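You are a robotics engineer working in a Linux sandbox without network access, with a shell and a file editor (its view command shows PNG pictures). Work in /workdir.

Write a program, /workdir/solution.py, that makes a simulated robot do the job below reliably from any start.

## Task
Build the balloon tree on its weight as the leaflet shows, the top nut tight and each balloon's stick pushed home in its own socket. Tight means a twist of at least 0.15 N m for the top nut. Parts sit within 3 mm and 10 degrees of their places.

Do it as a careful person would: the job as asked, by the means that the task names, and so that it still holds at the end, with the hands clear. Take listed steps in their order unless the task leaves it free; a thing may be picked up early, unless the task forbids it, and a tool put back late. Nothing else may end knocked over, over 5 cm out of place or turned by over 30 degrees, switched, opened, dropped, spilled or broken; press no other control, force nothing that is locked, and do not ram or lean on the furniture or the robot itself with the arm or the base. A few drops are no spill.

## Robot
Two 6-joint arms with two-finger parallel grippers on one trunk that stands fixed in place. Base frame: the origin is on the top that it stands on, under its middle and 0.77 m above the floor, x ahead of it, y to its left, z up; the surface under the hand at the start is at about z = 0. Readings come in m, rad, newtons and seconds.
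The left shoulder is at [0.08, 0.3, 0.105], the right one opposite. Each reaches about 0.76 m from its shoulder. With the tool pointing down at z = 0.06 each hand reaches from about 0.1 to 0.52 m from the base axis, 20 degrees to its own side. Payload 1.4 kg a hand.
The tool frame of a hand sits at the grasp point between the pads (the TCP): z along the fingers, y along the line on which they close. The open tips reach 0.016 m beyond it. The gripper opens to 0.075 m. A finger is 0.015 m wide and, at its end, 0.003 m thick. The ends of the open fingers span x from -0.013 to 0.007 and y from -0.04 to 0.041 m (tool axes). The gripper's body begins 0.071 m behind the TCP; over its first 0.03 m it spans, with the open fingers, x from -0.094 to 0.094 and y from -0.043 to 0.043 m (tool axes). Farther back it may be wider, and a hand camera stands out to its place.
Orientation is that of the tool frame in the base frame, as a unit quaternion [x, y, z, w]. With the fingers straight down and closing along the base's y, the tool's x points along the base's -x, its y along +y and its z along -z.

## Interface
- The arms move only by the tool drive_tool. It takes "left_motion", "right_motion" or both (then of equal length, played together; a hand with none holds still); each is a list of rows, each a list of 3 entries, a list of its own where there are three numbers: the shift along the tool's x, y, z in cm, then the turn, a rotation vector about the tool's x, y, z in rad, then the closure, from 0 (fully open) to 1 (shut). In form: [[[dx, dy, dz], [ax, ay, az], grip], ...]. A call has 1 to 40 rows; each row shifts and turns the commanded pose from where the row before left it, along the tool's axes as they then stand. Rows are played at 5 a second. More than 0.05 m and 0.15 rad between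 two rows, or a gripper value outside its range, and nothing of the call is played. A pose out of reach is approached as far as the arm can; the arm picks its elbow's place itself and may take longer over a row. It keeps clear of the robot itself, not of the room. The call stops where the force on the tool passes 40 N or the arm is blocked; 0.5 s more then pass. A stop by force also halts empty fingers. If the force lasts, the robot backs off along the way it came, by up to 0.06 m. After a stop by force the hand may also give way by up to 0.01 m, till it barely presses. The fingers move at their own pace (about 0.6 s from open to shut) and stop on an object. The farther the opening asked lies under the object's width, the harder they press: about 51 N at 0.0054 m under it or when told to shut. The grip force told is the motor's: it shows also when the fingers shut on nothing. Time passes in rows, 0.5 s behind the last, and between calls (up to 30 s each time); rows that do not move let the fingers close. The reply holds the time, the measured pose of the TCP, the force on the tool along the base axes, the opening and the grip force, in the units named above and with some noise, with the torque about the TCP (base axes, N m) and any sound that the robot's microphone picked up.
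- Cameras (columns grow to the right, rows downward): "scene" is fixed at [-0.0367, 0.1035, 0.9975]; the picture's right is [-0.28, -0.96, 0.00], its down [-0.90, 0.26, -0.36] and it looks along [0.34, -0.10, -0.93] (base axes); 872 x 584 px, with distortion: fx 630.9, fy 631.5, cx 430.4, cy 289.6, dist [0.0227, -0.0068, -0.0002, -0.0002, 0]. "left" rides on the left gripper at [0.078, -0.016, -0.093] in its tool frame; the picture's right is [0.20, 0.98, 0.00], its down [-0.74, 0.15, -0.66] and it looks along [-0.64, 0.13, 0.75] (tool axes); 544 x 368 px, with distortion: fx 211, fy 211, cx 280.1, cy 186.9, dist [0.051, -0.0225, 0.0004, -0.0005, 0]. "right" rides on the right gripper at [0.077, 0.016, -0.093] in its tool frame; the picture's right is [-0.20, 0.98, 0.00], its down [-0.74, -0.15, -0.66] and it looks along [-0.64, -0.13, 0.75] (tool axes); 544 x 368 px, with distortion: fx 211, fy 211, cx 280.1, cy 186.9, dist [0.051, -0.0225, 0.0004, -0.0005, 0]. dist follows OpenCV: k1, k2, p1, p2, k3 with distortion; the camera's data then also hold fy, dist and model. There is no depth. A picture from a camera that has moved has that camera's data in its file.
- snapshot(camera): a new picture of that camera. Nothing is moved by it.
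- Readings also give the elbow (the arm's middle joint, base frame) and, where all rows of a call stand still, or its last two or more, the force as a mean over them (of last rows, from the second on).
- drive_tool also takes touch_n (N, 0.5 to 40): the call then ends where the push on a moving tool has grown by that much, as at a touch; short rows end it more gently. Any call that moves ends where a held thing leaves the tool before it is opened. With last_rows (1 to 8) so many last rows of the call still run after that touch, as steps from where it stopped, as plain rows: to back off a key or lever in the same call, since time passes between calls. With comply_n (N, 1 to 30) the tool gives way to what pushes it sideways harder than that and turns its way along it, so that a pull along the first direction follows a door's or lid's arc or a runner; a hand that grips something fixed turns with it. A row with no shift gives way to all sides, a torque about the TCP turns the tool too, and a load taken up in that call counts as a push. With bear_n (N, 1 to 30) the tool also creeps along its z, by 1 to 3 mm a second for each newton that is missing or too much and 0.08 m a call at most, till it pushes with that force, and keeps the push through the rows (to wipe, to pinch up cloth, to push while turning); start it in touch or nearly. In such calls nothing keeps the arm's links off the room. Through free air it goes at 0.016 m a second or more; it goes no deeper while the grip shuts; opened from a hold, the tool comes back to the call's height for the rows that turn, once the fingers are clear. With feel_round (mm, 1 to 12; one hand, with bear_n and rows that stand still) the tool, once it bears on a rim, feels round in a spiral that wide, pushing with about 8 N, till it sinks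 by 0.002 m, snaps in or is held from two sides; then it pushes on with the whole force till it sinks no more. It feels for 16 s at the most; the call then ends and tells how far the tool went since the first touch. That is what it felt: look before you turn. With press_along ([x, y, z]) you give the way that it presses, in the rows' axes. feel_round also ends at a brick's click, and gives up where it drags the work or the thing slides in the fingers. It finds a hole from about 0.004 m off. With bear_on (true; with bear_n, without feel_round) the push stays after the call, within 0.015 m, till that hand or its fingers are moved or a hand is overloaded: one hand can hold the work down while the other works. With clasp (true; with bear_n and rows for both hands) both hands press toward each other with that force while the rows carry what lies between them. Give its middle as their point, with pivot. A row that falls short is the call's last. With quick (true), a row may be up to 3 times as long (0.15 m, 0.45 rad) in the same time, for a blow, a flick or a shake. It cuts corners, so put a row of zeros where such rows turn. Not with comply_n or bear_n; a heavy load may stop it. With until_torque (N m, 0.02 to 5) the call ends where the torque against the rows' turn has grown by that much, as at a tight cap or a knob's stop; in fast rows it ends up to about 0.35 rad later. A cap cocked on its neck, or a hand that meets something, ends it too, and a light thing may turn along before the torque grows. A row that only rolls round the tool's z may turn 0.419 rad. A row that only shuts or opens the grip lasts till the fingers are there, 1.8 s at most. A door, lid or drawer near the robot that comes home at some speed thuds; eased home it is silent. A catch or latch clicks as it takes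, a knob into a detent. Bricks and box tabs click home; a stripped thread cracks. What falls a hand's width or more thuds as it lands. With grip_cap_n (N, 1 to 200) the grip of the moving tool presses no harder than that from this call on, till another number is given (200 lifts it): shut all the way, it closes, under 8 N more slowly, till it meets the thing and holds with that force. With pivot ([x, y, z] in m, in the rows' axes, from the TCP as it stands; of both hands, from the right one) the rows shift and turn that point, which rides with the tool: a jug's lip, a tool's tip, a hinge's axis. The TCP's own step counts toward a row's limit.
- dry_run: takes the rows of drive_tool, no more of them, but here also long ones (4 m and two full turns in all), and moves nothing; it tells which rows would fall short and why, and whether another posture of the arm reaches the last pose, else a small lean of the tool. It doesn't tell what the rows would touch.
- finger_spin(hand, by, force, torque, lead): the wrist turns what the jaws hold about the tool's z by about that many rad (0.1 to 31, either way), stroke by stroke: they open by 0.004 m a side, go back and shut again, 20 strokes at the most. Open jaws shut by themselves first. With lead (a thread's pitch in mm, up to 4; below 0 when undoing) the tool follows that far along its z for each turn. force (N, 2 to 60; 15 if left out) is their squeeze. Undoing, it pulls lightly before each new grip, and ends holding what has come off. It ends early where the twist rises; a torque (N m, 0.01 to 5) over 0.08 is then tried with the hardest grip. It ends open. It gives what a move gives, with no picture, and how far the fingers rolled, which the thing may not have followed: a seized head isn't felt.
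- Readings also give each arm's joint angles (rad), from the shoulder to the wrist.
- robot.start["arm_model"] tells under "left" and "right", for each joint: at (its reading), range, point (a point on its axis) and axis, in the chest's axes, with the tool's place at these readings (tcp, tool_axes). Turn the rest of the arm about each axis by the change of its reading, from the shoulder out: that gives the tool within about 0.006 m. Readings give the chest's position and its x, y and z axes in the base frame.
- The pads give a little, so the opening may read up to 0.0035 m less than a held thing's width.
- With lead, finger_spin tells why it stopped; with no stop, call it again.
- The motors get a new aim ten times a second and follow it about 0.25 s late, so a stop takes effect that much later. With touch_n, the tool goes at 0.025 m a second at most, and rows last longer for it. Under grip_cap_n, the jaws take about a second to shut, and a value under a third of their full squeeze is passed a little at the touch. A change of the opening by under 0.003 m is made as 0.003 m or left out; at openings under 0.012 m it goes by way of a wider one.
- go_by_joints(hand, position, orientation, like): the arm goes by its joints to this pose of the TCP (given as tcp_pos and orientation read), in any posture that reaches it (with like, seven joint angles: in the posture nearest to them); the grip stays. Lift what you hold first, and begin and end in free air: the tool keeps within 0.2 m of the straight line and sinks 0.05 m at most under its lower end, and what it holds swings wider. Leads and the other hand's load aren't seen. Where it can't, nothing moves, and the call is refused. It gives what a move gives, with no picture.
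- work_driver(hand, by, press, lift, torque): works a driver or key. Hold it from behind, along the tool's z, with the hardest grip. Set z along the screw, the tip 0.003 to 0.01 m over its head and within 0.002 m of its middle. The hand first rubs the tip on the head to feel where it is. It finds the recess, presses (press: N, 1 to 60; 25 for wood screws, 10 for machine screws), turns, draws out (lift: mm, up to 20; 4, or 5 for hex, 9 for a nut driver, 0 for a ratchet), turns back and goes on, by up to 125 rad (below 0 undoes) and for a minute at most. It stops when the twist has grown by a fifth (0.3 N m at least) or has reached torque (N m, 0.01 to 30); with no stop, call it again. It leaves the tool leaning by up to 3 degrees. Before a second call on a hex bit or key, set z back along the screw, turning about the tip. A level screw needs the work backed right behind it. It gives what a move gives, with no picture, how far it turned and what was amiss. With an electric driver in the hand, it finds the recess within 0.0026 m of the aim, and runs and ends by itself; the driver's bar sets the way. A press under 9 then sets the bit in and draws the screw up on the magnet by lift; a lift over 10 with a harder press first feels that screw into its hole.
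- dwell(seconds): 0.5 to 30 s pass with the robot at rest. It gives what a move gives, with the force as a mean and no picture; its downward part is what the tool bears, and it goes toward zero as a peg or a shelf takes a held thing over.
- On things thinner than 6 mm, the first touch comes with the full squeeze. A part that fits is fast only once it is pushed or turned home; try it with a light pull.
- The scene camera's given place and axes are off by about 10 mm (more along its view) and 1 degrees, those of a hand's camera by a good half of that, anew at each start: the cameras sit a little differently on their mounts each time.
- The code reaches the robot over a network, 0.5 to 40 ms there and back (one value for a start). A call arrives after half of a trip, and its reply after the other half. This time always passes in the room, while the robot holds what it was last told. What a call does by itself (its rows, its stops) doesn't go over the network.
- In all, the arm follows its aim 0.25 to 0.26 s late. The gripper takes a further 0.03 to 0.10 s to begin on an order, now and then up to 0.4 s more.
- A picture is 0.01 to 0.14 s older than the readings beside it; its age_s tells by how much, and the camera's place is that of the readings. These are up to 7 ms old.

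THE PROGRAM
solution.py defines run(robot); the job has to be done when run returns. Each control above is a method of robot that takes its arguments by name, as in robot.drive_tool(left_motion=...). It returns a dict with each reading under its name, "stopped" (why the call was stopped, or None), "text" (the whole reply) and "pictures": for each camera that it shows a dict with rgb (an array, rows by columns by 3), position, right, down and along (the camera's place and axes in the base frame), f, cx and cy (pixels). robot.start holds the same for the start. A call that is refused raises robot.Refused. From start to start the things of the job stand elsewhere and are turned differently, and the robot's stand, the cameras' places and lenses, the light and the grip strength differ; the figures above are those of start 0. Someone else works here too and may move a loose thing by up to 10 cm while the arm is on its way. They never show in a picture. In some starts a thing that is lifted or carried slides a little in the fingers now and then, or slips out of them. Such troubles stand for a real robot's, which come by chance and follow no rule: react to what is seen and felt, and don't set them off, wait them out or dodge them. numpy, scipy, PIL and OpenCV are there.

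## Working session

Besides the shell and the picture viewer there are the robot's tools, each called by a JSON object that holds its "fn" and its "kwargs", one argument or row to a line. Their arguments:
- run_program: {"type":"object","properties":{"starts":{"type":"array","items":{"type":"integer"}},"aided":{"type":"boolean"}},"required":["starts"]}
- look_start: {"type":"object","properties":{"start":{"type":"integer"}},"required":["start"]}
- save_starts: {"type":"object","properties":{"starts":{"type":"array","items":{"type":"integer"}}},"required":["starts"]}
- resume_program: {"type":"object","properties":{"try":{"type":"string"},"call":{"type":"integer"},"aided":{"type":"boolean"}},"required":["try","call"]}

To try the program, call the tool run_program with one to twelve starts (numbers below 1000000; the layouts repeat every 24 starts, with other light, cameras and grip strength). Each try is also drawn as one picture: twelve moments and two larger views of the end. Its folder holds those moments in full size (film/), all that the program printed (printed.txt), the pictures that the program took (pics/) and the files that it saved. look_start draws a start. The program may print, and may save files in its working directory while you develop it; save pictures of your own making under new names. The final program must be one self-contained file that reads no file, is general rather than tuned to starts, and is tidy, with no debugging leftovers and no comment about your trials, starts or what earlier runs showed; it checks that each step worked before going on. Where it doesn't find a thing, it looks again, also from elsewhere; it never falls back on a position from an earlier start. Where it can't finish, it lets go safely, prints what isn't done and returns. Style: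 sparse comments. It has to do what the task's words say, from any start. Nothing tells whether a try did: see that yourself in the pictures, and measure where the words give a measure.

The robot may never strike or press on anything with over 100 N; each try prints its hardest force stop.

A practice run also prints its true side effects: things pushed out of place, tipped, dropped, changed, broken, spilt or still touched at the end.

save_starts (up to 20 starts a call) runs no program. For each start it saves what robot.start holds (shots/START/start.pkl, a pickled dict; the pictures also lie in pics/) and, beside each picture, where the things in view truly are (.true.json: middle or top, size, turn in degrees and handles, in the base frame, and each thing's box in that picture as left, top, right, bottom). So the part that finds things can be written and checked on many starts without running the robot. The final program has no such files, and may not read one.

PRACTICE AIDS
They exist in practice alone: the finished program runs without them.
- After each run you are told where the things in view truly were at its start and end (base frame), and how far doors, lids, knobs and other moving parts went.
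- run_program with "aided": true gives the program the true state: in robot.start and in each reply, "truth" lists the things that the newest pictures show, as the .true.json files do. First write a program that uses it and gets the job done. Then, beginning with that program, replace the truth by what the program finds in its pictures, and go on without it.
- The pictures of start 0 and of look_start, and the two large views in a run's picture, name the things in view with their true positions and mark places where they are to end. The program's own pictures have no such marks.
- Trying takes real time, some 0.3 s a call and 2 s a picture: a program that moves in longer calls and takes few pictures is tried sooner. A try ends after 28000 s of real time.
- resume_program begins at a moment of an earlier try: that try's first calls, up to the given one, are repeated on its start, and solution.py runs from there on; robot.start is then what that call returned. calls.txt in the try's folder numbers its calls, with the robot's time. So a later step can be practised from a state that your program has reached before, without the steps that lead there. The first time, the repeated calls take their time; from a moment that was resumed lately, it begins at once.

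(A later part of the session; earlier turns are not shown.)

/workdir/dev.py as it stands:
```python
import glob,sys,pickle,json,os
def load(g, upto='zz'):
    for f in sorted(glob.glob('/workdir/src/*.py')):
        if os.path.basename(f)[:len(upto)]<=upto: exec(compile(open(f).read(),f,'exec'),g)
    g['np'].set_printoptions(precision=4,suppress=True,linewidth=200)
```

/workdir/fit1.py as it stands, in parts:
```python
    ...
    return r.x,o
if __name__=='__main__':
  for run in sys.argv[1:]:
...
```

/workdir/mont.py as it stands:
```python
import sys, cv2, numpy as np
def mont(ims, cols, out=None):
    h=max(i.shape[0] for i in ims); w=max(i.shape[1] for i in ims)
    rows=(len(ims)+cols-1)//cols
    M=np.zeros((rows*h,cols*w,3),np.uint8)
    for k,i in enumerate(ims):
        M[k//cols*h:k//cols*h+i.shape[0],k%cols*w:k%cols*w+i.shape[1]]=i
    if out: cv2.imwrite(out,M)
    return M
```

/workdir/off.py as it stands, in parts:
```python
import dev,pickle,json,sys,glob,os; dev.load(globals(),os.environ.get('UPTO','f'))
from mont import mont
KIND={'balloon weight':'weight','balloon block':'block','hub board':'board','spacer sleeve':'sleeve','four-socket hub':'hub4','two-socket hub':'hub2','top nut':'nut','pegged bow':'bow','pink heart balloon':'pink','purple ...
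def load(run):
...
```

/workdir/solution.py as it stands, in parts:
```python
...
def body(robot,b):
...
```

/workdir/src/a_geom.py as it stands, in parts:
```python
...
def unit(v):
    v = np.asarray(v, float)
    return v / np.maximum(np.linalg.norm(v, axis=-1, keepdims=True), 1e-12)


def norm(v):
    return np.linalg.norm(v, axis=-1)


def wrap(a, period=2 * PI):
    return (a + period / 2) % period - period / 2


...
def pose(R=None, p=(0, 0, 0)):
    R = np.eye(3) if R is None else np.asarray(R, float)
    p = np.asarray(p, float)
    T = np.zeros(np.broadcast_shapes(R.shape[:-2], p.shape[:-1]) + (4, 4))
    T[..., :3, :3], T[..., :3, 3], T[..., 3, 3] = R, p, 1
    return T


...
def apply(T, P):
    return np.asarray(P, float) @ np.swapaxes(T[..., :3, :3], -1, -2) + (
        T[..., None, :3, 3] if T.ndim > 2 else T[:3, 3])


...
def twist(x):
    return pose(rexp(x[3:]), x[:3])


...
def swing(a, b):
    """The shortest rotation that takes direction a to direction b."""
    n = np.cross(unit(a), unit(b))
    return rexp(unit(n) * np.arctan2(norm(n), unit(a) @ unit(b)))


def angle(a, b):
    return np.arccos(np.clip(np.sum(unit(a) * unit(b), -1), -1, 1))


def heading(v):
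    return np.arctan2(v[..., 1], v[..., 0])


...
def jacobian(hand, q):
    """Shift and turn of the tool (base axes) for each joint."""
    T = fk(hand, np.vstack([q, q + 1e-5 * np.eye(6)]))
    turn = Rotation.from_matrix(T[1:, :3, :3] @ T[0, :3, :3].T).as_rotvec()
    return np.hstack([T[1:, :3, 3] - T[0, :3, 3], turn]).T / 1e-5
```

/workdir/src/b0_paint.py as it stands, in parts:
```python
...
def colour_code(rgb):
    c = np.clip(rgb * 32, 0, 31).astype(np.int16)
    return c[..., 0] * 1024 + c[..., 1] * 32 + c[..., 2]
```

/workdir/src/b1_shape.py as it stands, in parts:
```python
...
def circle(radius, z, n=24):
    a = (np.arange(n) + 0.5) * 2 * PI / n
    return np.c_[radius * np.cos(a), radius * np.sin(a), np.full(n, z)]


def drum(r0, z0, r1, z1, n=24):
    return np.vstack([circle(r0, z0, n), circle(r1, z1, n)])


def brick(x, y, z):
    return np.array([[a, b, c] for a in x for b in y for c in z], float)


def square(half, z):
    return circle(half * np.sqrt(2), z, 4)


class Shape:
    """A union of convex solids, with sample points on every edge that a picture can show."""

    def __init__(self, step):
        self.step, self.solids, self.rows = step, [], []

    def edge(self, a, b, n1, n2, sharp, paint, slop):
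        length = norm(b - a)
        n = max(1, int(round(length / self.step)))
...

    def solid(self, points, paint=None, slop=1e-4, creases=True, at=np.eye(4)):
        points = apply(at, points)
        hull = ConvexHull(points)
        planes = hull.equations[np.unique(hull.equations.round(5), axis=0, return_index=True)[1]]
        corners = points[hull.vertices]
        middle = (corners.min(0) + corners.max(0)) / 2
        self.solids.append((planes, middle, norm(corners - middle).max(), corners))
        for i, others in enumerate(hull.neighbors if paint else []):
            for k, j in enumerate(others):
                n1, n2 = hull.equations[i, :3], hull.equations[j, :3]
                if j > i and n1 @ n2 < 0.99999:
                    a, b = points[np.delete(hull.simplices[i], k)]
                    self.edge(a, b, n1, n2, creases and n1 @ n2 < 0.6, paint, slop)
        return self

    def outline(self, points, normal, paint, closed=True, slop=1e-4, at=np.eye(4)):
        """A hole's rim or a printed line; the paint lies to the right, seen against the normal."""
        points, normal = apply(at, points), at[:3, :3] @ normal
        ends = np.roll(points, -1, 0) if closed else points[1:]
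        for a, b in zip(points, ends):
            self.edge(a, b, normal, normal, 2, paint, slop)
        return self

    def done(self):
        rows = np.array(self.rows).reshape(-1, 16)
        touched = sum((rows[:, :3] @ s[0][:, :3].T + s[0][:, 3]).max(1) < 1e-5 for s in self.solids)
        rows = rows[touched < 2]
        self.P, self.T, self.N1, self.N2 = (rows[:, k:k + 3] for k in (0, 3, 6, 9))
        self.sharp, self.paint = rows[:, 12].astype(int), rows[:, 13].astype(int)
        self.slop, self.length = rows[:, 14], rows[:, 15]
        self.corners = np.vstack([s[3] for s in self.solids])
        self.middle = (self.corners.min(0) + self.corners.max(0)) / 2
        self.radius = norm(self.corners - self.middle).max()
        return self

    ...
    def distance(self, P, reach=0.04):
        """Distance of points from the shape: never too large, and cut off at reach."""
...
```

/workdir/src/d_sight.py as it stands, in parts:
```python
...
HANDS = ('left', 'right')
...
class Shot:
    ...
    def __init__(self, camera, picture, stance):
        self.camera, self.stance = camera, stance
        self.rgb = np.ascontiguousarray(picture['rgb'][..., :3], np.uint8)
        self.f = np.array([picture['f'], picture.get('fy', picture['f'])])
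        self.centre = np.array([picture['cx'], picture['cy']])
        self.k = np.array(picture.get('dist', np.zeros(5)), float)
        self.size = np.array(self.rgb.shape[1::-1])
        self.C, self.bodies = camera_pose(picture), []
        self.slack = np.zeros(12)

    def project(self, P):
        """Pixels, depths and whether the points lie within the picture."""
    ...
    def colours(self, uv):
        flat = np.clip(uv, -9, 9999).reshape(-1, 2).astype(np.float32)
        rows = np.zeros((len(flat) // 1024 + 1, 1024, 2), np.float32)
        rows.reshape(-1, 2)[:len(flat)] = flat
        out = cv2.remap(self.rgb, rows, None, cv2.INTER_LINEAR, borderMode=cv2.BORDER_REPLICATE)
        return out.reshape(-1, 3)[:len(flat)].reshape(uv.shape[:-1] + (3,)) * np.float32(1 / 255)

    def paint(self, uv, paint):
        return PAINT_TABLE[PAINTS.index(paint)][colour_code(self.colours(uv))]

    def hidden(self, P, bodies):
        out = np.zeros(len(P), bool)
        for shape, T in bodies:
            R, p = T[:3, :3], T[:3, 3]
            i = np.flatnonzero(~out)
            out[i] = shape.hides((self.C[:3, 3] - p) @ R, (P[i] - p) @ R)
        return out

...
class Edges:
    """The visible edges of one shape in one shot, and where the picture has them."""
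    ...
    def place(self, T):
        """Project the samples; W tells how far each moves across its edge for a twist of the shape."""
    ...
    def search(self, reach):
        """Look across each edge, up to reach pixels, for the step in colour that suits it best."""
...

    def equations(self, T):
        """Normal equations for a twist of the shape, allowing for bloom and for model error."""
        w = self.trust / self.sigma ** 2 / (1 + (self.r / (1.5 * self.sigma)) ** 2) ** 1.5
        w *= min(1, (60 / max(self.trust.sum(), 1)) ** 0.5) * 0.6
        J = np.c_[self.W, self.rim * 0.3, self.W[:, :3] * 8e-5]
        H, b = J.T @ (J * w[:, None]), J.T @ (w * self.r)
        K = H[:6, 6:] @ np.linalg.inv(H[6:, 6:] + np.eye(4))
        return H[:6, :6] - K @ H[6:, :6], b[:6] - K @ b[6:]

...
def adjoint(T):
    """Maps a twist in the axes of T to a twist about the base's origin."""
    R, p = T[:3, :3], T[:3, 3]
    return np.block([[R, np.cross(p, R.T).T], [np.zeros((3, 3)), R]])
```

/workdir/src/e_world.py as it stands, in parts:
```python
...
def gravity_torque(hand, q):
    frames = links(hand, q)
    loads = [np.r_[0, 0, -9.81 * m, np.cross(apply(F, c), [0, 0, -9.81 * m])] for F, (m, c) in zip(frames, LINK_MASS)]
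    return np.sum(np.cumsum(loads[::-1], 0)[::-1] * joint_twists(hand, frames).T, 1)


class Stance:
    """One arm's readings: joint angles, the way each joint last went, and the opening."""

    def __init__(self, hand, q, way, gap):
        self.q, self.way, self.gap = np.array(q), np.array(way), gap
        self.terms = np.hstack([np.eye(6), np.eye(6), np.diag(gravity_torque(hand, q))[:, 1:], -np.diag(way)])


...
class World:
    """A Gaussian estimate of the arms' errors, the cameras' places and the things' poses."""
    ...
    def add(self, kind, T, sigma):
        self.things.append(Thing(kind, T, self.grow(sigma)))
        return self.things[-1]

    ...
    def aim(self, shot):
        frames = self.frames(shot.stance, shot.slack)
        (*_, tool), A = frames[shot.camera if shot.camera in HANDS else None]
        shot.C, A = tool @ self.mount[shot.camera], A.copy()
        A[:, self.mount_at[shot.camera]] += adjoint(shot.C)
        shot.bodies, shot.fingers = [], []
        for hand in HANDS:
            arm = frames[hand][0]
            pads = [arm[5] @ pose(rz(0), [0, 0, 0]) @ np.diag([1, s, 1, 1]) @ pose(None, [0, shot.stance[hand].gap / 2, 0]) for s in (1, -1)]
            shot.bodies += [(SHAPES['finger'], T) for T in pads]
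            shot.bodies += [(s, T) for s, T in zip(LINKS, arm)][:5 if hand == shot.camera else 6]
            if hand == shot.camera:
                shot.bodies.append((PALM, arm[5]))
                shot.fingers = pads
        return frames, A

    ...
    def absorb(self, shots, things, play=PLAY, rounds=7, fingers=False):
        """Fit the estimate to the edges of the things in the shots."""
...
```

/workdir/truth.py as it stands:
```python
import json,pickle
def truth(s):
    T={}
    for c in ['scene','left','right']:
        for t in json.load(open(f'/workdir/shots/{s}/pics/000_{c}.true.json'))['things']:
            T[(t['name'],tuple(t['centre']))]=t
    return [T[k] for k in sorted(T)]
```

View /workdir/v/c.png

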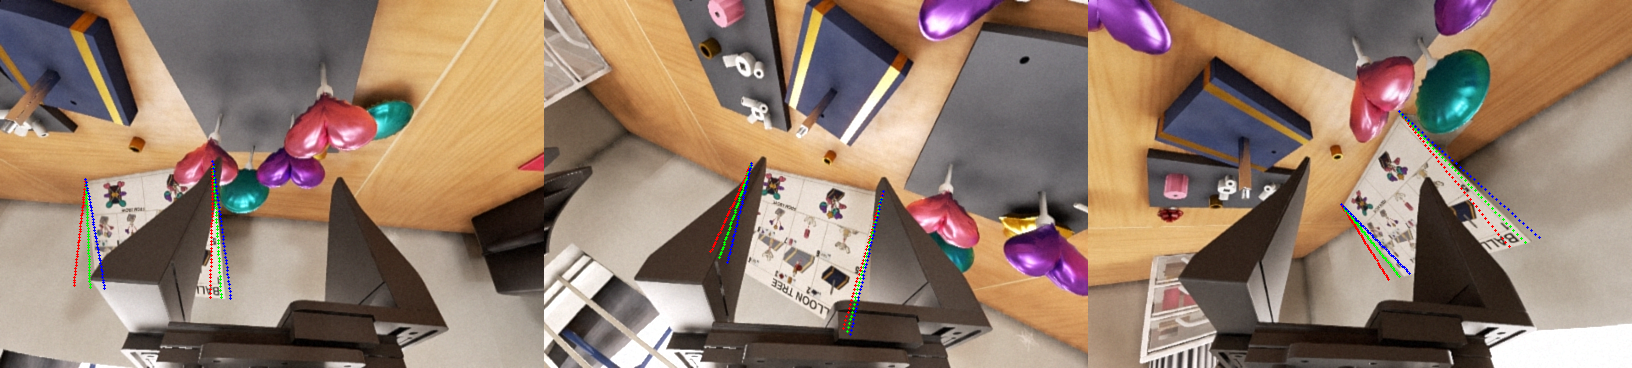

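```bash
cd /workdir && cat > src/c_models.py <<'EOF'


def ring_probes(shape, x, y):
    for s in np.linspace(-0.9, 0.9, 6):
        for k in (1, -1):
            shape.probe([[k * (x + 0.02), s * y, 0], [s * x, k * (y + 0.02), 0]], EZ, 'wood')


def slab_shape(x, y, z):
    s = Shape(0.008).solid(brick((-x, x), (-y, y), (0, z)), 'grey', probes=0)
    s.probe(brick(np.linspace(-1, 1, 6) * (x - 0.008), np.linspace(-1, 1, 6) * (y - 0.008), [z]), EZ, 'grey')
    ring_probes(s, x, y)
    return s.done(2)


def leaflet_shape():
    side = ((-0.0965, 0), (0.054, 0.265), (0.057, 0.265), (-0.0935, 0))
    s = Shape(0.008).solid([[x, y, z] for x in (-0.21, 0.21) for y, z in side], 'white', 1e-3, False, probes=0)
    s.solid([[x, y, z] for x in (-0.2, 0.2) for y, z in ((-0.09, 0), (0.0965, 0), (0.056, 0.26))])
    for x in np.linspace(-0.2, 0.2, 9):
        s.probe([[x, -0.0965 + 0.568 * z, z] for z in (0.006, 0.02, 0.06)], -EY, 'white')
        s.probe([[x, -0.105, 0], [x, -0.125, 0]], EZ, 'wood')
    s.probe(brick((-0.24, -0.222, 0.222, 0.24), (-0.09, -0.07), [0]), EZ, 'wood')
    return s.done(1)


DECK, SHOULDER, ROD_TOP = 0.035, 0.116, 0.1276
BOW_HOLE = np.array([0, -0.048, DECK])


def weight_shape():
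    s = Shape(0.005).solid(brick((-0.065, 0.065), (-0.07, 0.07), (0, DECK)), 'navy', probes=0)
    for x, side in ((0.0438, 1), (0.0565, -1), (-0.0438, -1), (-0.0565, 1)):
        s.outline([[x, -side * 0.07, DECK], [x, side * 0.07, DECK]], EZ, 'gold', False)
    rows = np.linspace(-0.062, 0.062, 7)
    s.probe(brick((-0.034, -0.015, 0.015, 0.034), rows, [DECK]), EZ, 'navy')
    s.probe(brick((-0.05, 0.05), rows, [DECK]), EZ, 'gold')
    ring_probes(s, 0.065, 0.07)
    s.step = 0.002
    s.outline(circle(0.0035, 0, 12)[::-1] + BOW_HOLE, EZ, 'any')
    s.solid(np.vstack([square(0.0049, DECK - 0.001), square(0.0049, SHOULDER)]), 'any', probes=0)
    return s.solid(drum(0.004, SHOULDER - 0.001, 0.004, ROD_TOP, 12), 'any', 3e-4, probes=0).done(1)


SLEEVE, HUB, NUT = 0.0231, 0.0175, 0.034


def sleeve_shape():
    s = Shape(0.002).solid(drum(0.011, -SLEEVE / 2, 0.011, SLEEVE / 2), 'gold', probes=24)
    for turn in (0, PI):
        s.outline(circle(0.0075, SLEEVE / 2), EZ, 'gold', at=pose(rx(turn)))
    return s.done(0)


def socket_poses(azimuths, tilt, radius, z):
    return [pose(rz(np.radians(a))) @ pose(ry(np.radians(tilt)), [radius, 0, z]) for a in azimuths]


SOCKETS = {'hub4': socket_poses((45, 135, 225, 315), 50, 0.03175, 0.0216),
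           'hub2': socket_poses((0, 180), 32, 0.0314, 0.0208)}


def hub_shape(sockets):
    s = Shape(0.002).solid(drum(0.014, 0, 0.014, HUB), 'white')
    s.outline(square(0.00515, HUB), EZ, 'white')
    s.outline(square(0.00515, 0), EZ, 'white', at=pose(rx(PI)))
    for at in sockets:
        s.solid(drum(0.0071, -0.021, 0.0071, 0, 16), 'white', at=at, probes=10)
        s.outline(circle(0.0033, 0, 12), EZ, 'white', at=at)
    return s.done(len(sockets))


def nut_shape():
    s = Shape(0.002).solid(drum(0.0127, -NUT / 2, 0.0127, NUT / 2), 'rose', 2e-4, probes=24)
    s.outline(circle(0.0032, NUT / 2, 12), EZ, 'rose')
    return s.outline(circle(0.0042, NUT / 2, 12), EZ, 'rose', at=pose(rx(PI))).done(0)


PEG = 0.013


def bow_shape():
    s = Shape(0.002).solid(np.vstack([square(0.014, 0), square(0.014, 0.0015)]), 'white', probes=0)
    s.probe(square(0.0115, 0), -EZ, 'white')
    s.solid(drum(0.003, -PEG, 0.003, 0.001, 12), 'white', probes=0).probe([[0, 0, -0.011], [0, 0, -0.006]], 0 * EZ, 'white')
    rings = ((0.015, 0.002), (0.02, 0.006), (0.0195, 0.011), (0.015, 0.018), (0.008, 0.025))
    return s.solid(np.vstack([circle(r, z, 16) for r, z in rings]), 'red', 15e-4, False, probes=30).done(4)


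HEART = np.array([[0, 69], [13, 80], [36, 103], [40.5, 112], [41, 124], [34, 133], [21, 138.5], [7, 134], [0, 122]]) / 1000
BELLY = {'pink': 0.108, 'purple': 0.108, 'teal': 0.105, 'star': 0.093}
STICK = 0.0525


def inflated(seam, apex):
    rings = [np.insert(apex + (np.array(seam) - apex) * np.cos(a), 1, 0.016 * np.sin(a), axis=1)
             for a in np.radians([0, 30, -30, 60, -60, 85, -85])]
    return np.vstack(rings)


def balloon_shape(kind):
    s = Shape(0.002)
    s.solid(np.vstack([circle(0.0018, 0, 12), drum(0.003, 0.001, 0.003, STICK + 0.001, 12)]), 'white', 1e-4, False, probes=0)
    s.solid(np.vstack([circle(0.003, STICK, 12), drum(0.008, 0.061, 0.008, 0.07, 12)]), 'white', 3e-4, False, probes=0)
    s.probe(brick([0], [0], np.linspace(0.024, 0.064, 14)), 0 * EZ, 'white')
    s.step, apex = 0.004, np.array([0, BELLY[kind]])
    if kind == 'teal':
        lobes = [circle(0.04, 0, 20)[:, :2] + apex]
    elif kind == 'star':
        a = np.arange(10) * PI / 5
        rim = np.c_[np.sin(a), np.cos(a)] * np.tile([0.0415, 0.0258], 5)[:, None] + apex
        lobes = [[rim[k - 1], rim[k], rim[k + 1], apex] for k in range(0, 10, 2)]
    else:
        lobes = [HEART, HEART * [-1, 1]]
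    for seam in lobes:
        s.solid(inflated(seam, apex), 'gold' if kind == 'star' else kind, 1e-3, False, probes=40 // len(lobes))
    return s.done(2)


def finger_shape():
    """The finger on the tool's +y side, with its pad in the plane y = 0."""
    cuts = [np.array([[xp, 0, z], [xp, yp, z], [xm, 0, z], [xm, ym, z]]) / 1000 for z, xp, yp, xm, ym in (
        (15, 6, 2.8, -4.4, 2.8), (12, 6.8, 2.8, -7.6, 3), (-3, 6.8, 4.8, -20, 4), (-22, 6.8, 10.5, -33, 5),
        (-46, 6.8, 21, -50, 8), (-63, 13, 24, -80, 12))]
    s = Shape(0.003)
    for k in range(5):
        s.solid(np.vstack(cuts[k:k + 2]), 'grey' if k < 4 else None, 15e-5, False)
    return s.done()


def limb(*solids):
    s = Shape(1)
    for points in solids:
        s.solid(points)
    return s.done()


def axle(radius, half, centre=(0, 0, 0)):
    return apply(pose(rx(PI / 2), centre), drum(radius, -half, radius, half, 8))


BALLOONS = tuple(BELLY)
SHAPES = {'weight': weight_shape(), 'block': slab_shape(0.115, 0.125, 0.022), 'board': slab_shape(0.085, 0.115, 0.018),
          'leaflet': leaflet_shape(), 'sleeve': sleeve_shape(), 'nut': nut_shape(), 'bow': bow_shape(),
          **{kind: hub_shape(at) for kind, at in SOCKETS.items()}, **{kind: balloon_shape(kind) for kind in BALLOONS}}
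FINGER = finger_shape()
PALM = limb(brick((-0.094, 0.012), (-0.048, 0.048), (-0.09, -0.063)))
LINKS = [limb(drum(0.05, -0.105, 0.05, -0.04, 8), axle(0.042, 0.05, (0.02, 0, 0))),
         limb(brick((-0.03, 0.03), (-0.036, 0.036), (0, 0.264)), axle(0.04, 0.048, (0, 0, 0.264))),
         limb(brick((-0.09, 0.03), (-0.048, 0.048), (-0.03, 0.06)), brick((-0.087, -0.033), (-0.03, 0.03), (0.05, 0.245))),
         limb(axle(0.032, 0.036), brick((-0.092, -0.03), (-0.031, 0.031), (0, 0.105))),
         limb(drum(0.032, -0.03, 0.032, 0.04, 8)),
         limb(drum(0.032, -0.13, 0.032, -0.08, 8) - [0.044, 0, 0], brick((-0.02, 0.1), (-0.022, 0.022), (-0.135, -0.09)))]
EOF
python3 - <<'EOF'
s=open('/workdir/src/b1_shape.py').read()
s=s.replace("self.step, self.solids, self.rows = step, [], []","self.step, self.solids, self.rows, self.probes = step, [], [], []")
s=s.replace("""    def solid(self, points, paint=None, slop=1e-4, creases=True, at=np.eye(4)):""","""    def probe(self, points, normal, paint):
        \"\"\"Points at which a picture should show the paint.\"\"\"
        self.probes += [np.r_[p, normal, PAINTS.index(paint)] for p in points]
        return self

    def solid(self, points, paint=None, slop=1e-4, creases=True, at=np.eye(4), probes=12):""")
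s=s.replace("""        for i, others in enumerate(hull.neighbors""","""        for p in spread_out(corners, probes if paint else 0):
            inward = unit(corners.mean(0) - p)
            self.probe([p + inward * (0.002 + 2 * slop)], -inward, paint)
        for i, others in enumerate(hull.neighbors""")
s=s.replace("""    def done(self):
""","""    def done(self, fold=1):
        \"\"\"fold: how many times the shape repeats round its z axis (0 if it is round).\"\"\"
        self.fold, self.probes, self.field = fold, np.array(self.probes), None
""")
s=s.replace("""class Shape:""","""def spread_out(points, n):
    chosen, far = [], norm(points - points.mean(0))
    for _ in range(min(n, len(points))):
        chosen.append(points[far.argmax()])
        far = np.minimum(far if len(chosen) > 1 else 9, norm(points - chosen[-1]))
    return chosen


class Shape:""")
open('/workdir/src/b1_shape.py','w').write(s)
s=open('/workdir/src/d_sight.py').read()
s=s.replace("""        self.rgb = np.ascontiguousarray(picture['rgb'][..., :3], np.uint8)
""","""        self.rgb = np.ascontiguousarray(picture['rgb'][..., :3], np.uint8)
        self.gain, self.codes = np.float32([1, 1, 1]) / 255, None
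""")
s=s.replace("* np.float32(1 / 255)","* self.gain")
a=s.index("    def paint(self, uv"); b=s.index("    def hidden")
s=s[:a]+'''    def blank(self, bodies, afresh=False):
        """Mark the pixels that the bodies cover as telling nothing."""
        if afresh or self.codes is None:
            self.codes = colour_code(self.rgb * self.gain)
            bodies = self.bodies + bodies
        for shape, T in bodies:
            for *_, corners in shape.solids:
                uv, depth, _ = self.project(apply(T, corners))
                if depth.min() > 0.01:
                    hull = cv2.convexHull(np.clip(uv, -5000, 5000).round().astype(np.int32))
                    cv2.fillConvexPoly(self.codes, hull, -1)
                    cv2.polylines(self.codes, [hull], True, -1, 3)

    def look_up(self, P):
        """Colour codes at the points; -1 where they can't be seen."""
        uv, _, inside = self.project(P)
        u, v = np.moveaxis((uv * inside[..., None] + 0.5).astype(np.int32), -1, 0)
        return np.where(inside, self.codes[v, u], -1)

'''+s[b:]
open('/workdir/src/d_sight.py','w').write(s)
s=open('/workdir/src/e_world.py').read()
s=s[:s.index("\n\nPALM")].replace("SHAPES['finger']","FINGER")
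a=s.index("            pads = ["); b=s.index("        return frames, A")
s=s[:a]+'''            pads = finger_poses(arm[5], shot.stance[hand].gap)
            shot.bodies += [(FINGER, T) for T in pads] + [(PALM, arm[5])]
            shot.bodies += list(zip(LINKS, arm))[:5 if hand == shot.camera else 6]
            if hand == shot.camera:
                shot.fingers = pads
'''+s[b:]
s=s.replace("class Stance:","""def finger_poses(tool, gap):
    return [tool @ side @ pose(None, [0, gap / 2, 0]) for side in (np.eye(4), MIRROR)]


class Stance:""")
open('/workdir/src/e_world.py','w').write(s)
EOF
cat > src/f_find.py <<'EOF'


# ---------------------------------------------------------------- finding things

RNG = np.random.default_rng(0)
BODY_PAINT = {'purple': 'purple', 'teal': 'teal', 'pink': 'pink', 'star': 'gold', 'bow': 'red', 'nut': 'rose',
              'hub4': 'white', 'hub2': 'white', 'sleeve': 'gold'}
NEEDED = {'purple': 2, 'teal': 2, 'pink': 2, 'star': 1, 'bow': 1, 'nut': 1, 'hub4': 1, 'hub2': 1, 'sleeve': 2}
EVIDENCE = np.concatenate([PAINT_TABLE + 0.4 * np.clip(1 - PAINT_TABLE - GROUND, 0, 1), [1 - GROUND]])


def heart_of(kind):
    return np.array([0, 0, BELLY.get(kind, {'bow': 0.011, 'hub4': 0.011, 'hub2': 0.011}.get(kind, 0))])


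def floor_height(P, supports):
    height = np.zeros(P.shape[:-1])
    for shape, T in supports:
        top = shape.solids[0][3].max(0)
        inside = (np.abs((P - T[:3, 3]) @ T[:3, :2]) < top[:2] - 0.002).all(-1)
        height = np.maximum(height, inside * top[2])
    return height


def colour_score(shape, Ts, shots, supports=None):
    """How well the colours in the shots agree with the shape standing at each of the poses."""
    P = apply(Ts, shape.probes[:, :3])
    N = shape.probes[:, 3:6] @ np.swapaxes(Ts[:, :3, :3], 1, 2)
    paint = shape.probes[:, 6].astype(int)
    total, count = 0, 0
    for shot in shots:
        codes = shot.look_up(P)
        facing = np.sum(N * (shot.C[:3, 3] - Ts[:, None, :3, 3]), -1) >= 0
        total = total + EVIDENCE[np.where(facing, paint, -1), codes] * (codes >= 0)
        count = count + (codes >= 0)
    score = ((total + 0.3) / (count + 1)).mean(1)
    if supports is not None:
        above = (P[..., 2] - floor_height(P, supports)).min(1)
        score -= np.minimum(10 * np.maximum(-above, 0), 0.3) + np.minimum(4 * np.maximum(above - 0.008, 0), 0.15)
    return score


def differ(kind, A, B, shift=0.008, turn=0.35):
    """Whether two poses of a thing are really different, given its symmetry."""
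    D, fold = inv(A) @ B, SHAPES[kind].fold
    if kind == 'sleeve' and D[2, 2] < 0:
        D = D @ pose(rx(PI))
    spin = abs(wrap(heading(swing(D[:3, 2], EZ) @ D[:3, 0]), 2 * PI / fold)) if fold else 0
    return norm(apply(D, heart_of(kind)) - heart_of(kind)) > shift or max(angle(D[:3, 2], EZ), spin) > turn


def best_distinct(kind, Ts, score, n, **apart):
    chosen = []
    for i in np.argsort(-score)[:25 * n]:
        if len(chosen) < n and all(differ(kind, Ts[j], Ts[i], **apart) for j in chosen):
            chosen.append(i)
    return Ts[chosen], score[chosen]


def climb(kind, seeds, shots, steps, supports=None, chains=8, rounds=9):
    """Improve the best of the seed poses by random steps."""
    shape, pivot = SHAPES[kind], pose(None, heart_of(kind))
    Ts, score = best_distinct(kind, seeds, colour_score(shape, seeds, shots, supports), chains, turn=0.5)
    for k in range(rounds):
        x = RNG.normal(size=(len(Ts) * 24, 6)) * steps * 0.8 ** k * (RNG.random((len(Ts) * 24, 6)) < 0.6)
        moves = pivot @ pose(Rotation.from_rotvec(x[:, 3:]).as_matrix(), x[:, :3]) @ inv(pivot)
        trial = np.repeat(Ts, 24, 0) @ moves
        tried = colour_score(shape, trial, shots, supports).reshape(-1, 24)
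        better = tried.max(1) > score
        Ts[better] = trial[np.arange(len(Ts)) * 24 + tried.argmax(1)][better]
        score = np.maximum(score, tried.max(1))
    return best_distinct(kind, Ts, score, chains)


def find_standing(kind, shots, xs, ys, yaws):
    """The pose of something that stands flat on the table."""
    grid = brick(xs, ys, yaws)
    seeds = pose(rz(grid[:, 2]), grid * [1, 1, 0])
    Ts, score = climb(kind, seeds, shots, [0.015, 0.015, 0, 0, 0, 0.15], chains=3, rounds=10)
    return Ts[0], score[0]


def settle(kind, T, shots, others, spread=(0.003, 0.12)):
    """Fit one pose to the edges; gives the pose, its covariance and how well the edges agree."""
    shape, pivot = SHAPES[kind], adjoint(pose(None, heart_of(kind)))
    prior = pivot @ np.diag(np.repeat(spread, 3) ** 2) @ pivot.T
    x, rounds = np.zeros(6), 7
    for turn in range(rounds):
        if turn % 3 == 0:
            edges = [e for e in (Edges(shot, shape, T, shot.bodies + others) for shot in shots) if e.count > 5]
        H, b, A = np.zeros((6, 6)), np.zeros(6), adjoint(T)
        for e in edges:
            e.place(T)
            e.search(1.8 + 1.5 * spread[0] * e.scale * max(0, 1 - turn / 5) ** 2)
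            H6, b6 = e.equations(T, 4e-4)
            H, b = H + A.T @ H6 @ A, b + A.T @ b6
        cov = np.linalg.solve(np.eye(6) + 4 * prior @ H, 4 * prior)
        dx = cov @ (b + H @ x) - x
        x, T = x + dx, T @ twist(dx)
    return T, cov, agreement(edges)


def agreement(edges):
    return sum(e.agreement() * e.count for e in edges) / (sum(e.count for e in edges) + 20)


def clearest(shots, point, n):
    """The shots that show a place best, from different sides."""
    near = point + 0.012 * np.vstack([np.zeros(3), np.eye(3), -np.eye(3)])
    worth = {s: np.mean(s.look_up(near) >= 0) * s.f[0] / max(norm(s.C[:3, 3] - point), 0.1) for s in shots}
    chosen = []
    while len(chosen) < n and worth and max(worth.values()) > 0:
        chosen.append(max(worth, key=worth.get))
        del worth[chosen[-1]]
        for s in worth:
            worth[s] *= min(1, 0.6 + angle(s.C[:3, 3] - point, chosen[-1].C[:3, 3] - point))
    return chosen


def attitudes(kind):
    yaws = np.arange(24) * PI / 12
    if kind in BALLOONS:
        lying = [rx(pitch) @ rz(roll) for pitch in (1.2, 1.55, 1.85) for roll in (-0.7, -0.3, 0, 0.3, 0.7)]
        return np.concatenate([rz(yaws[:12])] + [rz(yaws) @ R for R in lying])
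    spins = np.arange(3) * 2 * PI / 3 / SHAPES[kind].fold if SHAPES[kind].fold else [0]
    return np.concatenate([rz(yaws) @ rx(tilt) @ rz(spin) for tilt in np.linspace(0, PI, 7) for spin in spins])


def fit_at(kind, point, shots, others, supports, extra=()):
    """Poses that a thing of this kind might have near the point, best first: (worth, pose, covariance)."""
    views = clearest(shots, point, 6)
    if not views:
        return []
    R = attitudes(kind)
    seeds = np.concatenate([pose(R, point - R @ heart_of(kind)), np.reshape(extra, (-1, 4, 4))])
    step = 0.008 if kind in BALLOONS else 0.005
    Ts, score = climb(kind, seeds, views, [step] * 3 + [0.25] * 3, supports)
    found = []
    for T in Ts[score > max(score[0] - 0.07, 0.45)][:4]:
        T, cov, agree = settle(kind, T, views[:5], others)
        found.append((agree + colour_score(SHAPES[kind], T[None], views, supports)[0], T, cov))
    return sorted(found, key=lambda f: -f[0])


class Ballot:
    """Where in a region the shots agree on a colour."""

    def __init__(self, shots, low, high, cell=0.007):
        axes = [np.arange(a, b, cell) for a, b in zip(low, high)] + [np.array([0.012, 0.028, 0.045, 0.1])]
        self.P, self.shots, self.cell = np.stack(np.meshgrid(*axes, indexing='ij'), -1), shots, cell
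        self.pixels = []
        for shot in shots:
            uv, _, inside = shot.project(self.P.reshape(-1, 3))
            self.pixels.append((np.flatnonzero(inside), (uv[inside] + 0.5).astype(np.int32) @ [1, shot.size[0]]))

    def peaks(self, kind, n):
        total, count = np.zeros((2, self.P.size // 3))
        for shot, (i, pixel) in zip(self.shots, self.pixels):
            codes = shot.codes.ravel()[pixel]
            total[i] += PAINT[BODY_PAINT[kind]][codes] * (codes >= 0)
            count[i] += codes >= 0
        blur = (0.012 if kind in BALLOONS else 0.005) / self.cell
        votes = ndimage.gaussian_filter((total / (count + 1)).reshape(self.P.shape[:3]), (blur, blur, 0))
        if kind not in BALLOONS:
            votes[..., -1] = 0
        out = []
        while len(out) < n and votes.max() > 0.15:
            out.append(self.P[np.unravel_index(votes.argmax(), votes.shape)])
            votes[norm((self.P - out[-1])[..., :2]) < (0.05 if kind in BALLOONS else 0.022)] = 0
        return out


def find_parts(wanted, shots, known, supports, low=(0.05, -0.58), high=(0.62, 0.75)):
    """Look for parts that aren't among the known bodies; gives (kind, worth, pose, covariance) for each."""
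    ballot, known, found = Ballot(shots, low, high), list(known), []
    for shot in shots:
        shot.blank([body for body in known if not any(body[1] is T for _, T in supports)], afresh=True)
    for kind, n in wanted.items():
        options = [fits[0] for point in ballot.peaks(kind, n + 2) for fits in [fit_at(kind, point, shots, known, supports)] if fits]
        for worth, T, cov in sorted(options, key=lambda f: -f[0]):
            heart = apply(T, heart_of(kind))[None]
            free = all(shape.distance(apply(inv(B), heart))[0] > 0.005 for shape, B in known)
            if n and free and worth > 0.9:
                n -= 1
                found.append((kind, worth, T, cov))
                known.append((SHAPES[kind], T))
                for shot in shots:
                    shot.blank(known[-1:])
    return found


def balance(shots, slabs):
    """Take each camera's colour cast out, going by the grey boards."""
    gains = {}
    for camera in {shot.camera for shot in shots}:
        greys = [BOARD_TINT[None] * 0.3]
        for shot in (s for s in shots if s.camera == camera):
            uv, _, inside = shot.project(np.vstack([apply(t.T, t.shape.probes[:36, :3]) for t in slabs]))
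            rgb = shot.colours(uv[inside])
            greys.append(rgb[(PAINT['grey'][colour_code(rgb)] > 0.3) & (rgb[:, 1] > 0.17)])
        greys = np.vstack(greys)
        gains[camera] = np.float32(np.clip(BOARD_TINT / np.median(greys / greys[:, 1:2], 0), 0.87, 1.15) / 255)
    for shot in shots:
        shot.gain = gains[shot.camera]
    return gains


def hole_darkness(T, shots):
    P = apply(T, np.vstack([np.zeros(3), circle(0.007, 0, 8)]) + BOW_HOLE)
    dips = [0]
    for shot in shots:
        uv, depth, inside = shot.project(P)
        if inside.all() and not shot.hidden(P[:1], shot.bodies)[0]:
            light = shot.colours(uv).sum(1) + 0.03
            dips.append(np.clip(1 - light[0] / np.median(light[1:]), 0, 1) * min(1, shot.f[0] / depth[0] / 1000))
    return sum(dips)


def read_table(world, shots):
    """Calibrate arms and cameras on the boards and the weight, and add these and the leaflet to the world."""
    for shot in shots:
        world.aim(shot)
        shot.blank([], afresh=True)
    square_on = -PI / 2 + np.linspace(-0.3, 0.3, 4)
    xs = np.arange(0.2, 0.45, 0.03)
    for kind, ys, yaws in (('block', np.arange(0.1, 0.42, 0.03), square_on), ('board', np.arange(-0.38, -0.05, 0.03), square_on),
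                           ('weight', np.arange(-0.18, 0.19, 0.03), np.arange(8) * PI / 8)):
        world.add(kind, find_standing(kind, shots, xs, ys, yaws)[0], [0.012, 0.012, 0, 0, 0, 0.06])
    block, board, weight = world.things
    cov = world.cov
    world.absorb(shots, world.things, 0.003, 11, fingers=True)
    if hole_darkness(weight.T @ pose(rz(PI)), shots) > hole_darkness(weight.T, shots):
        weight.T = weight.T @ pose(rz(PI))
    gains = balance(shots, (block, board))
    for shot in shots:
        shot.blank([(weight.shape, weight.T)], afresh=True)
    T, _ = find_standing('leaflet', shots, np.arange(0.56, 0.76, 0.03), np.arange(-0.3, 0.2, 0.05), square_on)
    world.add('leaflet', T, [0.015, 0.008, 0, 0, 0, 0.04])
    return gains
EOF
python3 - <<'EOF'
s=open('/workdir/src/d_sight.py').read()
s=s.replace("def equations(self, T):","def equations(self, T, wobble=8e-5):").replace("self.W[:, :3] * 8e-5","self.W[:, :3] * wobble")
open('/workdir/src/d_sight.py','w').write(s)
EOF
cat > t13.py <<'EOF'
from off import *
from truth import truth
def report(w,found,s):
    tr=[t for t in truth(s) if t['name'] in KIND]; A=np.array([t.T[:2,3] for t in w.things[:3]]); B=np.array([[t for t in tr if KIND[t['name']]==x.kind][0]['centre'][:2] for x in w.things[:3]])
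    a,b=A-A.mean(0),B-B.mean(0); th=np.arctan2(np.sum(a[:,0]*b[:,1]-a[:,1]*b[:,0]),np.sum(a*b)); G=pose(None,np.r_[B.mean(0),0])@pose(rz(th))@pose(None,-np.r_[A.mean(0),0])
    out='gauge %.1f° res %.1f wyaw %.0f |'%(np.degrees(th),1e3*norm(apply(G,np.c_[A,[0]*3])[:,:2]-B).max(),wrap(np.degrees(heading(w.things[2].T[:3,0])+th)-[t for t in tr if 'weight' in t['name']][0]['yaw'],360))
    for kind,worth,T,cov in found:
        c=apply(G@T,SHAPES[kind].middle); t=min([t for t in tr if KIND[t['name']]==kind],key=lambda t:norm(c-t['centre']))
        out+=' %s %.2f %.0fmm %d/%d'%(kind,worth,1e3*norm(c-t['centre']),np.degrees(angle(T[:3,2],EZ)),t['tilt'])
    return out+(' MISSING' if len(found)<13 else '')
if __name__=='__main__':
  for run in sys.argv[1:]:
    start,shots=load(run); w=World(start)
    cal=[s for s in shots if s.tag in('cal','') and (s.camera!='scene' or s.n<2)]; cal=[s for c in('scene',)+HANDS for s in [s for s in cal if s.camera==c][:10]]
    t0=time.time(); read_table(w,cal); t1=time.time()
    known=[(t.shape,t.T) for t in w.things]
    found=find_parts(NEEDED,cal,known,known[:2]); print(run,'%.0f+%.0fs'%(t1-t0,time.time()-t1),w.things[3].T[:2,3].round(3),report(w,found,int(run.split('start')[1])))
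EOF
sed -i "s/'UPTO','f'/'UPTO','g'/" off.py; python3 t13.py 009_start3 009_start2 006_start6 008_start23
```

```text
009_start3 2+6s [ 0.619 -0.122] gauge 1.2° res 1.1 wyaw -0 | purple 1.33 2mm 2/3 purple 1.05 14mm 17/2 teal 1.28 4mm 2/2 teal 1.07 4mm 4/2 pink 1.32 4mm 2/3 star 1.25 5mm 103/100 nut 1.30 2mm 90/90 hub4 1.17 19mm 0/0 sleeve 1.06 18mm 176/0 MISSING
009_start2 1+4s [ 0.665 -0.065] gauge 0.3° res 0.3 wyaw 0 | purple 1.20 8mm 7/2 purple 1.14 4mm 8/2 teal 1.38 3mm 2/3 teal 0.98 3mm 3/2 pink 1.06 429mm 104/3 pink 0.90 373mm 64/3 star 1.35 1mm 82/82 bow 0.96 991mm 101/39 nut 1.30 0mm 89/90 hub4 1.53 1mm 0/0 hub2 1.56 0mm 0/0 sleeve 0.95 2mm 9/0 MISSING
006_start6 2+6s [ 0.67  -0.076] gauge 0.0° res 0.7 wyaw -0 | purple 1.58 1mm 83/83 purple 1.14 19mm 21/2 teal 1.43 2mm 1/2 teal 1.33 4mm 98/99 pink 1.44 2mm 2/2 pink 0.96 438mm 83/2 star 1.17 6mm 81/81 bow 1.34 5mm 9/0 nut 1.24 1mm 0/0 hub4 1.55 1mm 0/0 hub2 1.55 1mm 4/4 sleeve 1.23 2mm 177/0 sleeve 1.02 1mm 169/0
008_start23 2+5s [ 0.586 -0.235] gauge 0.3° res 0.2 wyaw 0 | purple 1.36 3mm 2/2 purple 1.12 4mm 2/3 teal 1.33 3mm 1/2 teal 1.11 12mm 62/83 pink 1.36 3mm 2/2 pink 1.10 14mm 16/3 star 1.34 1mm 2/3 bow 0.96 1064mm 132/129 nut 1.32 0mm 89/90 hub4 1.55 1mm 0/0 hub2 1.57 1mm 1/2 sleeve 0.92 3mm 169/0 MISSING
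```

```bash
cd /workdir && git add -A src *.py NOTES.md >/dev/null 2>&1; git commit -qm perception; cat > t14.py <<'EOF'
from off import *
for run in('006_start13','006_start6','009_start3','008_start5'):
    D=pickle.load(open('runs/%s/data.pkl'%run,'rb'))
    for h in HANDS:
        L=[l for l in D['log'] if l['h']==h and l['t']<180+(run[2]!='9')*999]
        q=np.array([l['q'] for l in L]); qc=np.array([l['qc'] for l in L]); e=q-qc; ok=np.abs(e).max(1)<.06
        tau=np.array([jacobian(h,l['q']).T@np.r_[l['f'],l['m']] for l in L]); g=np.array([gravity_torque(h,x) for x in q]); dq=np.diff(qc,axis=0,prepend=qc[:1])
        kp=[];fr=[];sag=[];res=[];fl=[]
        for j in range(6):
            kp.append(np.linalg.lstsq(np.c_[e[ok,j],g[ok,j]+1e-9,np.ones(ok.sum())],tau[ok,j],rcond=None)[0][0])
            m=ok&(np.abs(dq[:,j])>.07); s=np.sign(dq[m,j]); X=np.c_[-s,g[m,j]+1e-9,-s*np.abs(g[m,j])]
            c=np.linalg.lstsq(X[:,:3 if j in(1,2,3) else 1],e[m,j],rcond=None)[0]; c=np.r_[c,0,0][:3]; fr.append(c[0]); sag.append(c[1]); fl.append(c[2]); res.append(np.std(e[m,j]-X@c))
        print(run[4:],h[0],'kp',np.round(kp,1),'fr',np.round(np.array(fr)*1e3,1),'sag',np.round(np.array(sag[1:4])*1e3,1),'fl',np.round(np.array(fl[1:4])*1e3,1),'res',np.round(np.array(res)*1e3,1))
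print(g.mean(0),g.std(0))
EOF
python3 t14.py
```

```text
start13 l kp [ 32.  -45.8  93.3 -16.6   1.4   7.9] fr [ 6.6  4.3 69.2 17.4 14.8 10.9] sag [-0.   1.  -0.2] fl [ 1.9 -9.8 -1.4] res [5.1 5.6 8.8 5.  4.1 5.1]
start13 r kp [ 42.5 -30.4  87.3 -23.6  -9.7   4.8] fr [ 5.2  3.2 38.9  7.4 13.9 12.5] sag [-0.2  1.2 -4.9] fl [ 2.  -3.6 13.3] res [4.5 4.4 6.8 5.6 4.6 5.7]
start6 l kp [ 55.2 -62.9 108.9 -18.8  -3.4   2.9] fr [ 8.5  6.6 20.9  3.2 14.1 11.5] sag [-0.5  1.1 -2.3] fl [ 0.6 -0.6 15.8] res [4.  4.1 5.2 3.6 4.9 5.5]
start6 r kp [ 26.2 -27.   93.6 -12.8  -3.7   4.2] fr [ 6.6  3.5  7.2  5.5 16.4 11.5] sag [-0.3  1.3 -3.6] fl [ 1.7  2.2 14.3] res [3.8 4.2 4.9 4.6 4.5 6.1]
start3 l kp [ 16.9 -24.9 105.9 -18.6  -5.5   0.7] fr [ 7.4  0.9  9.4 11.  17.3 21.3] sag [0.  0.6 1. ] fl [2.5 1.1 8.8] res [2.9 2.2 2.8 2.9 9.3 9.1]
start3 r kp [ 37.5  -9.6  97.  -14.    1.9   4.5] fr [  4.9   3.9 -17.4   8.4  18.4  22. ] sag [-0.4  0.9 -4. ] fl [ 2.   6.4 13.4] res [ 3.2  3.4  4.2  7.5  8.8 11.5]
start5 l kp [ 17.2 -32.5 107.9 -26.6  -1.6   2.6] fr [ 6.2  4.9 34.6 -4.8 18.  19. ] sag [ 0.7  0.4 -0.3] fl [ 2.2 -3.3 26.6] res [5.1 3.1 4.3 5.  6.1 5.9]
start5 r kp [ 37.2 -15.5  95.5 -27.9  -1.7   5.2] fr [ 5.1  0.6 -1.6  8.3 16.1 15.7] sag [-0.7  1.6 -6.4] fl [ 1.9  3.2 14.9] res [3.5 5.4 5.5 7.3 7.6 9.1]
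[0.     5.5324 5.2815 0.8819 0.0046 0.0016] [0.     2.5822 0.3325 0.3315 0.135  0.0166]bash: git: command not found
```

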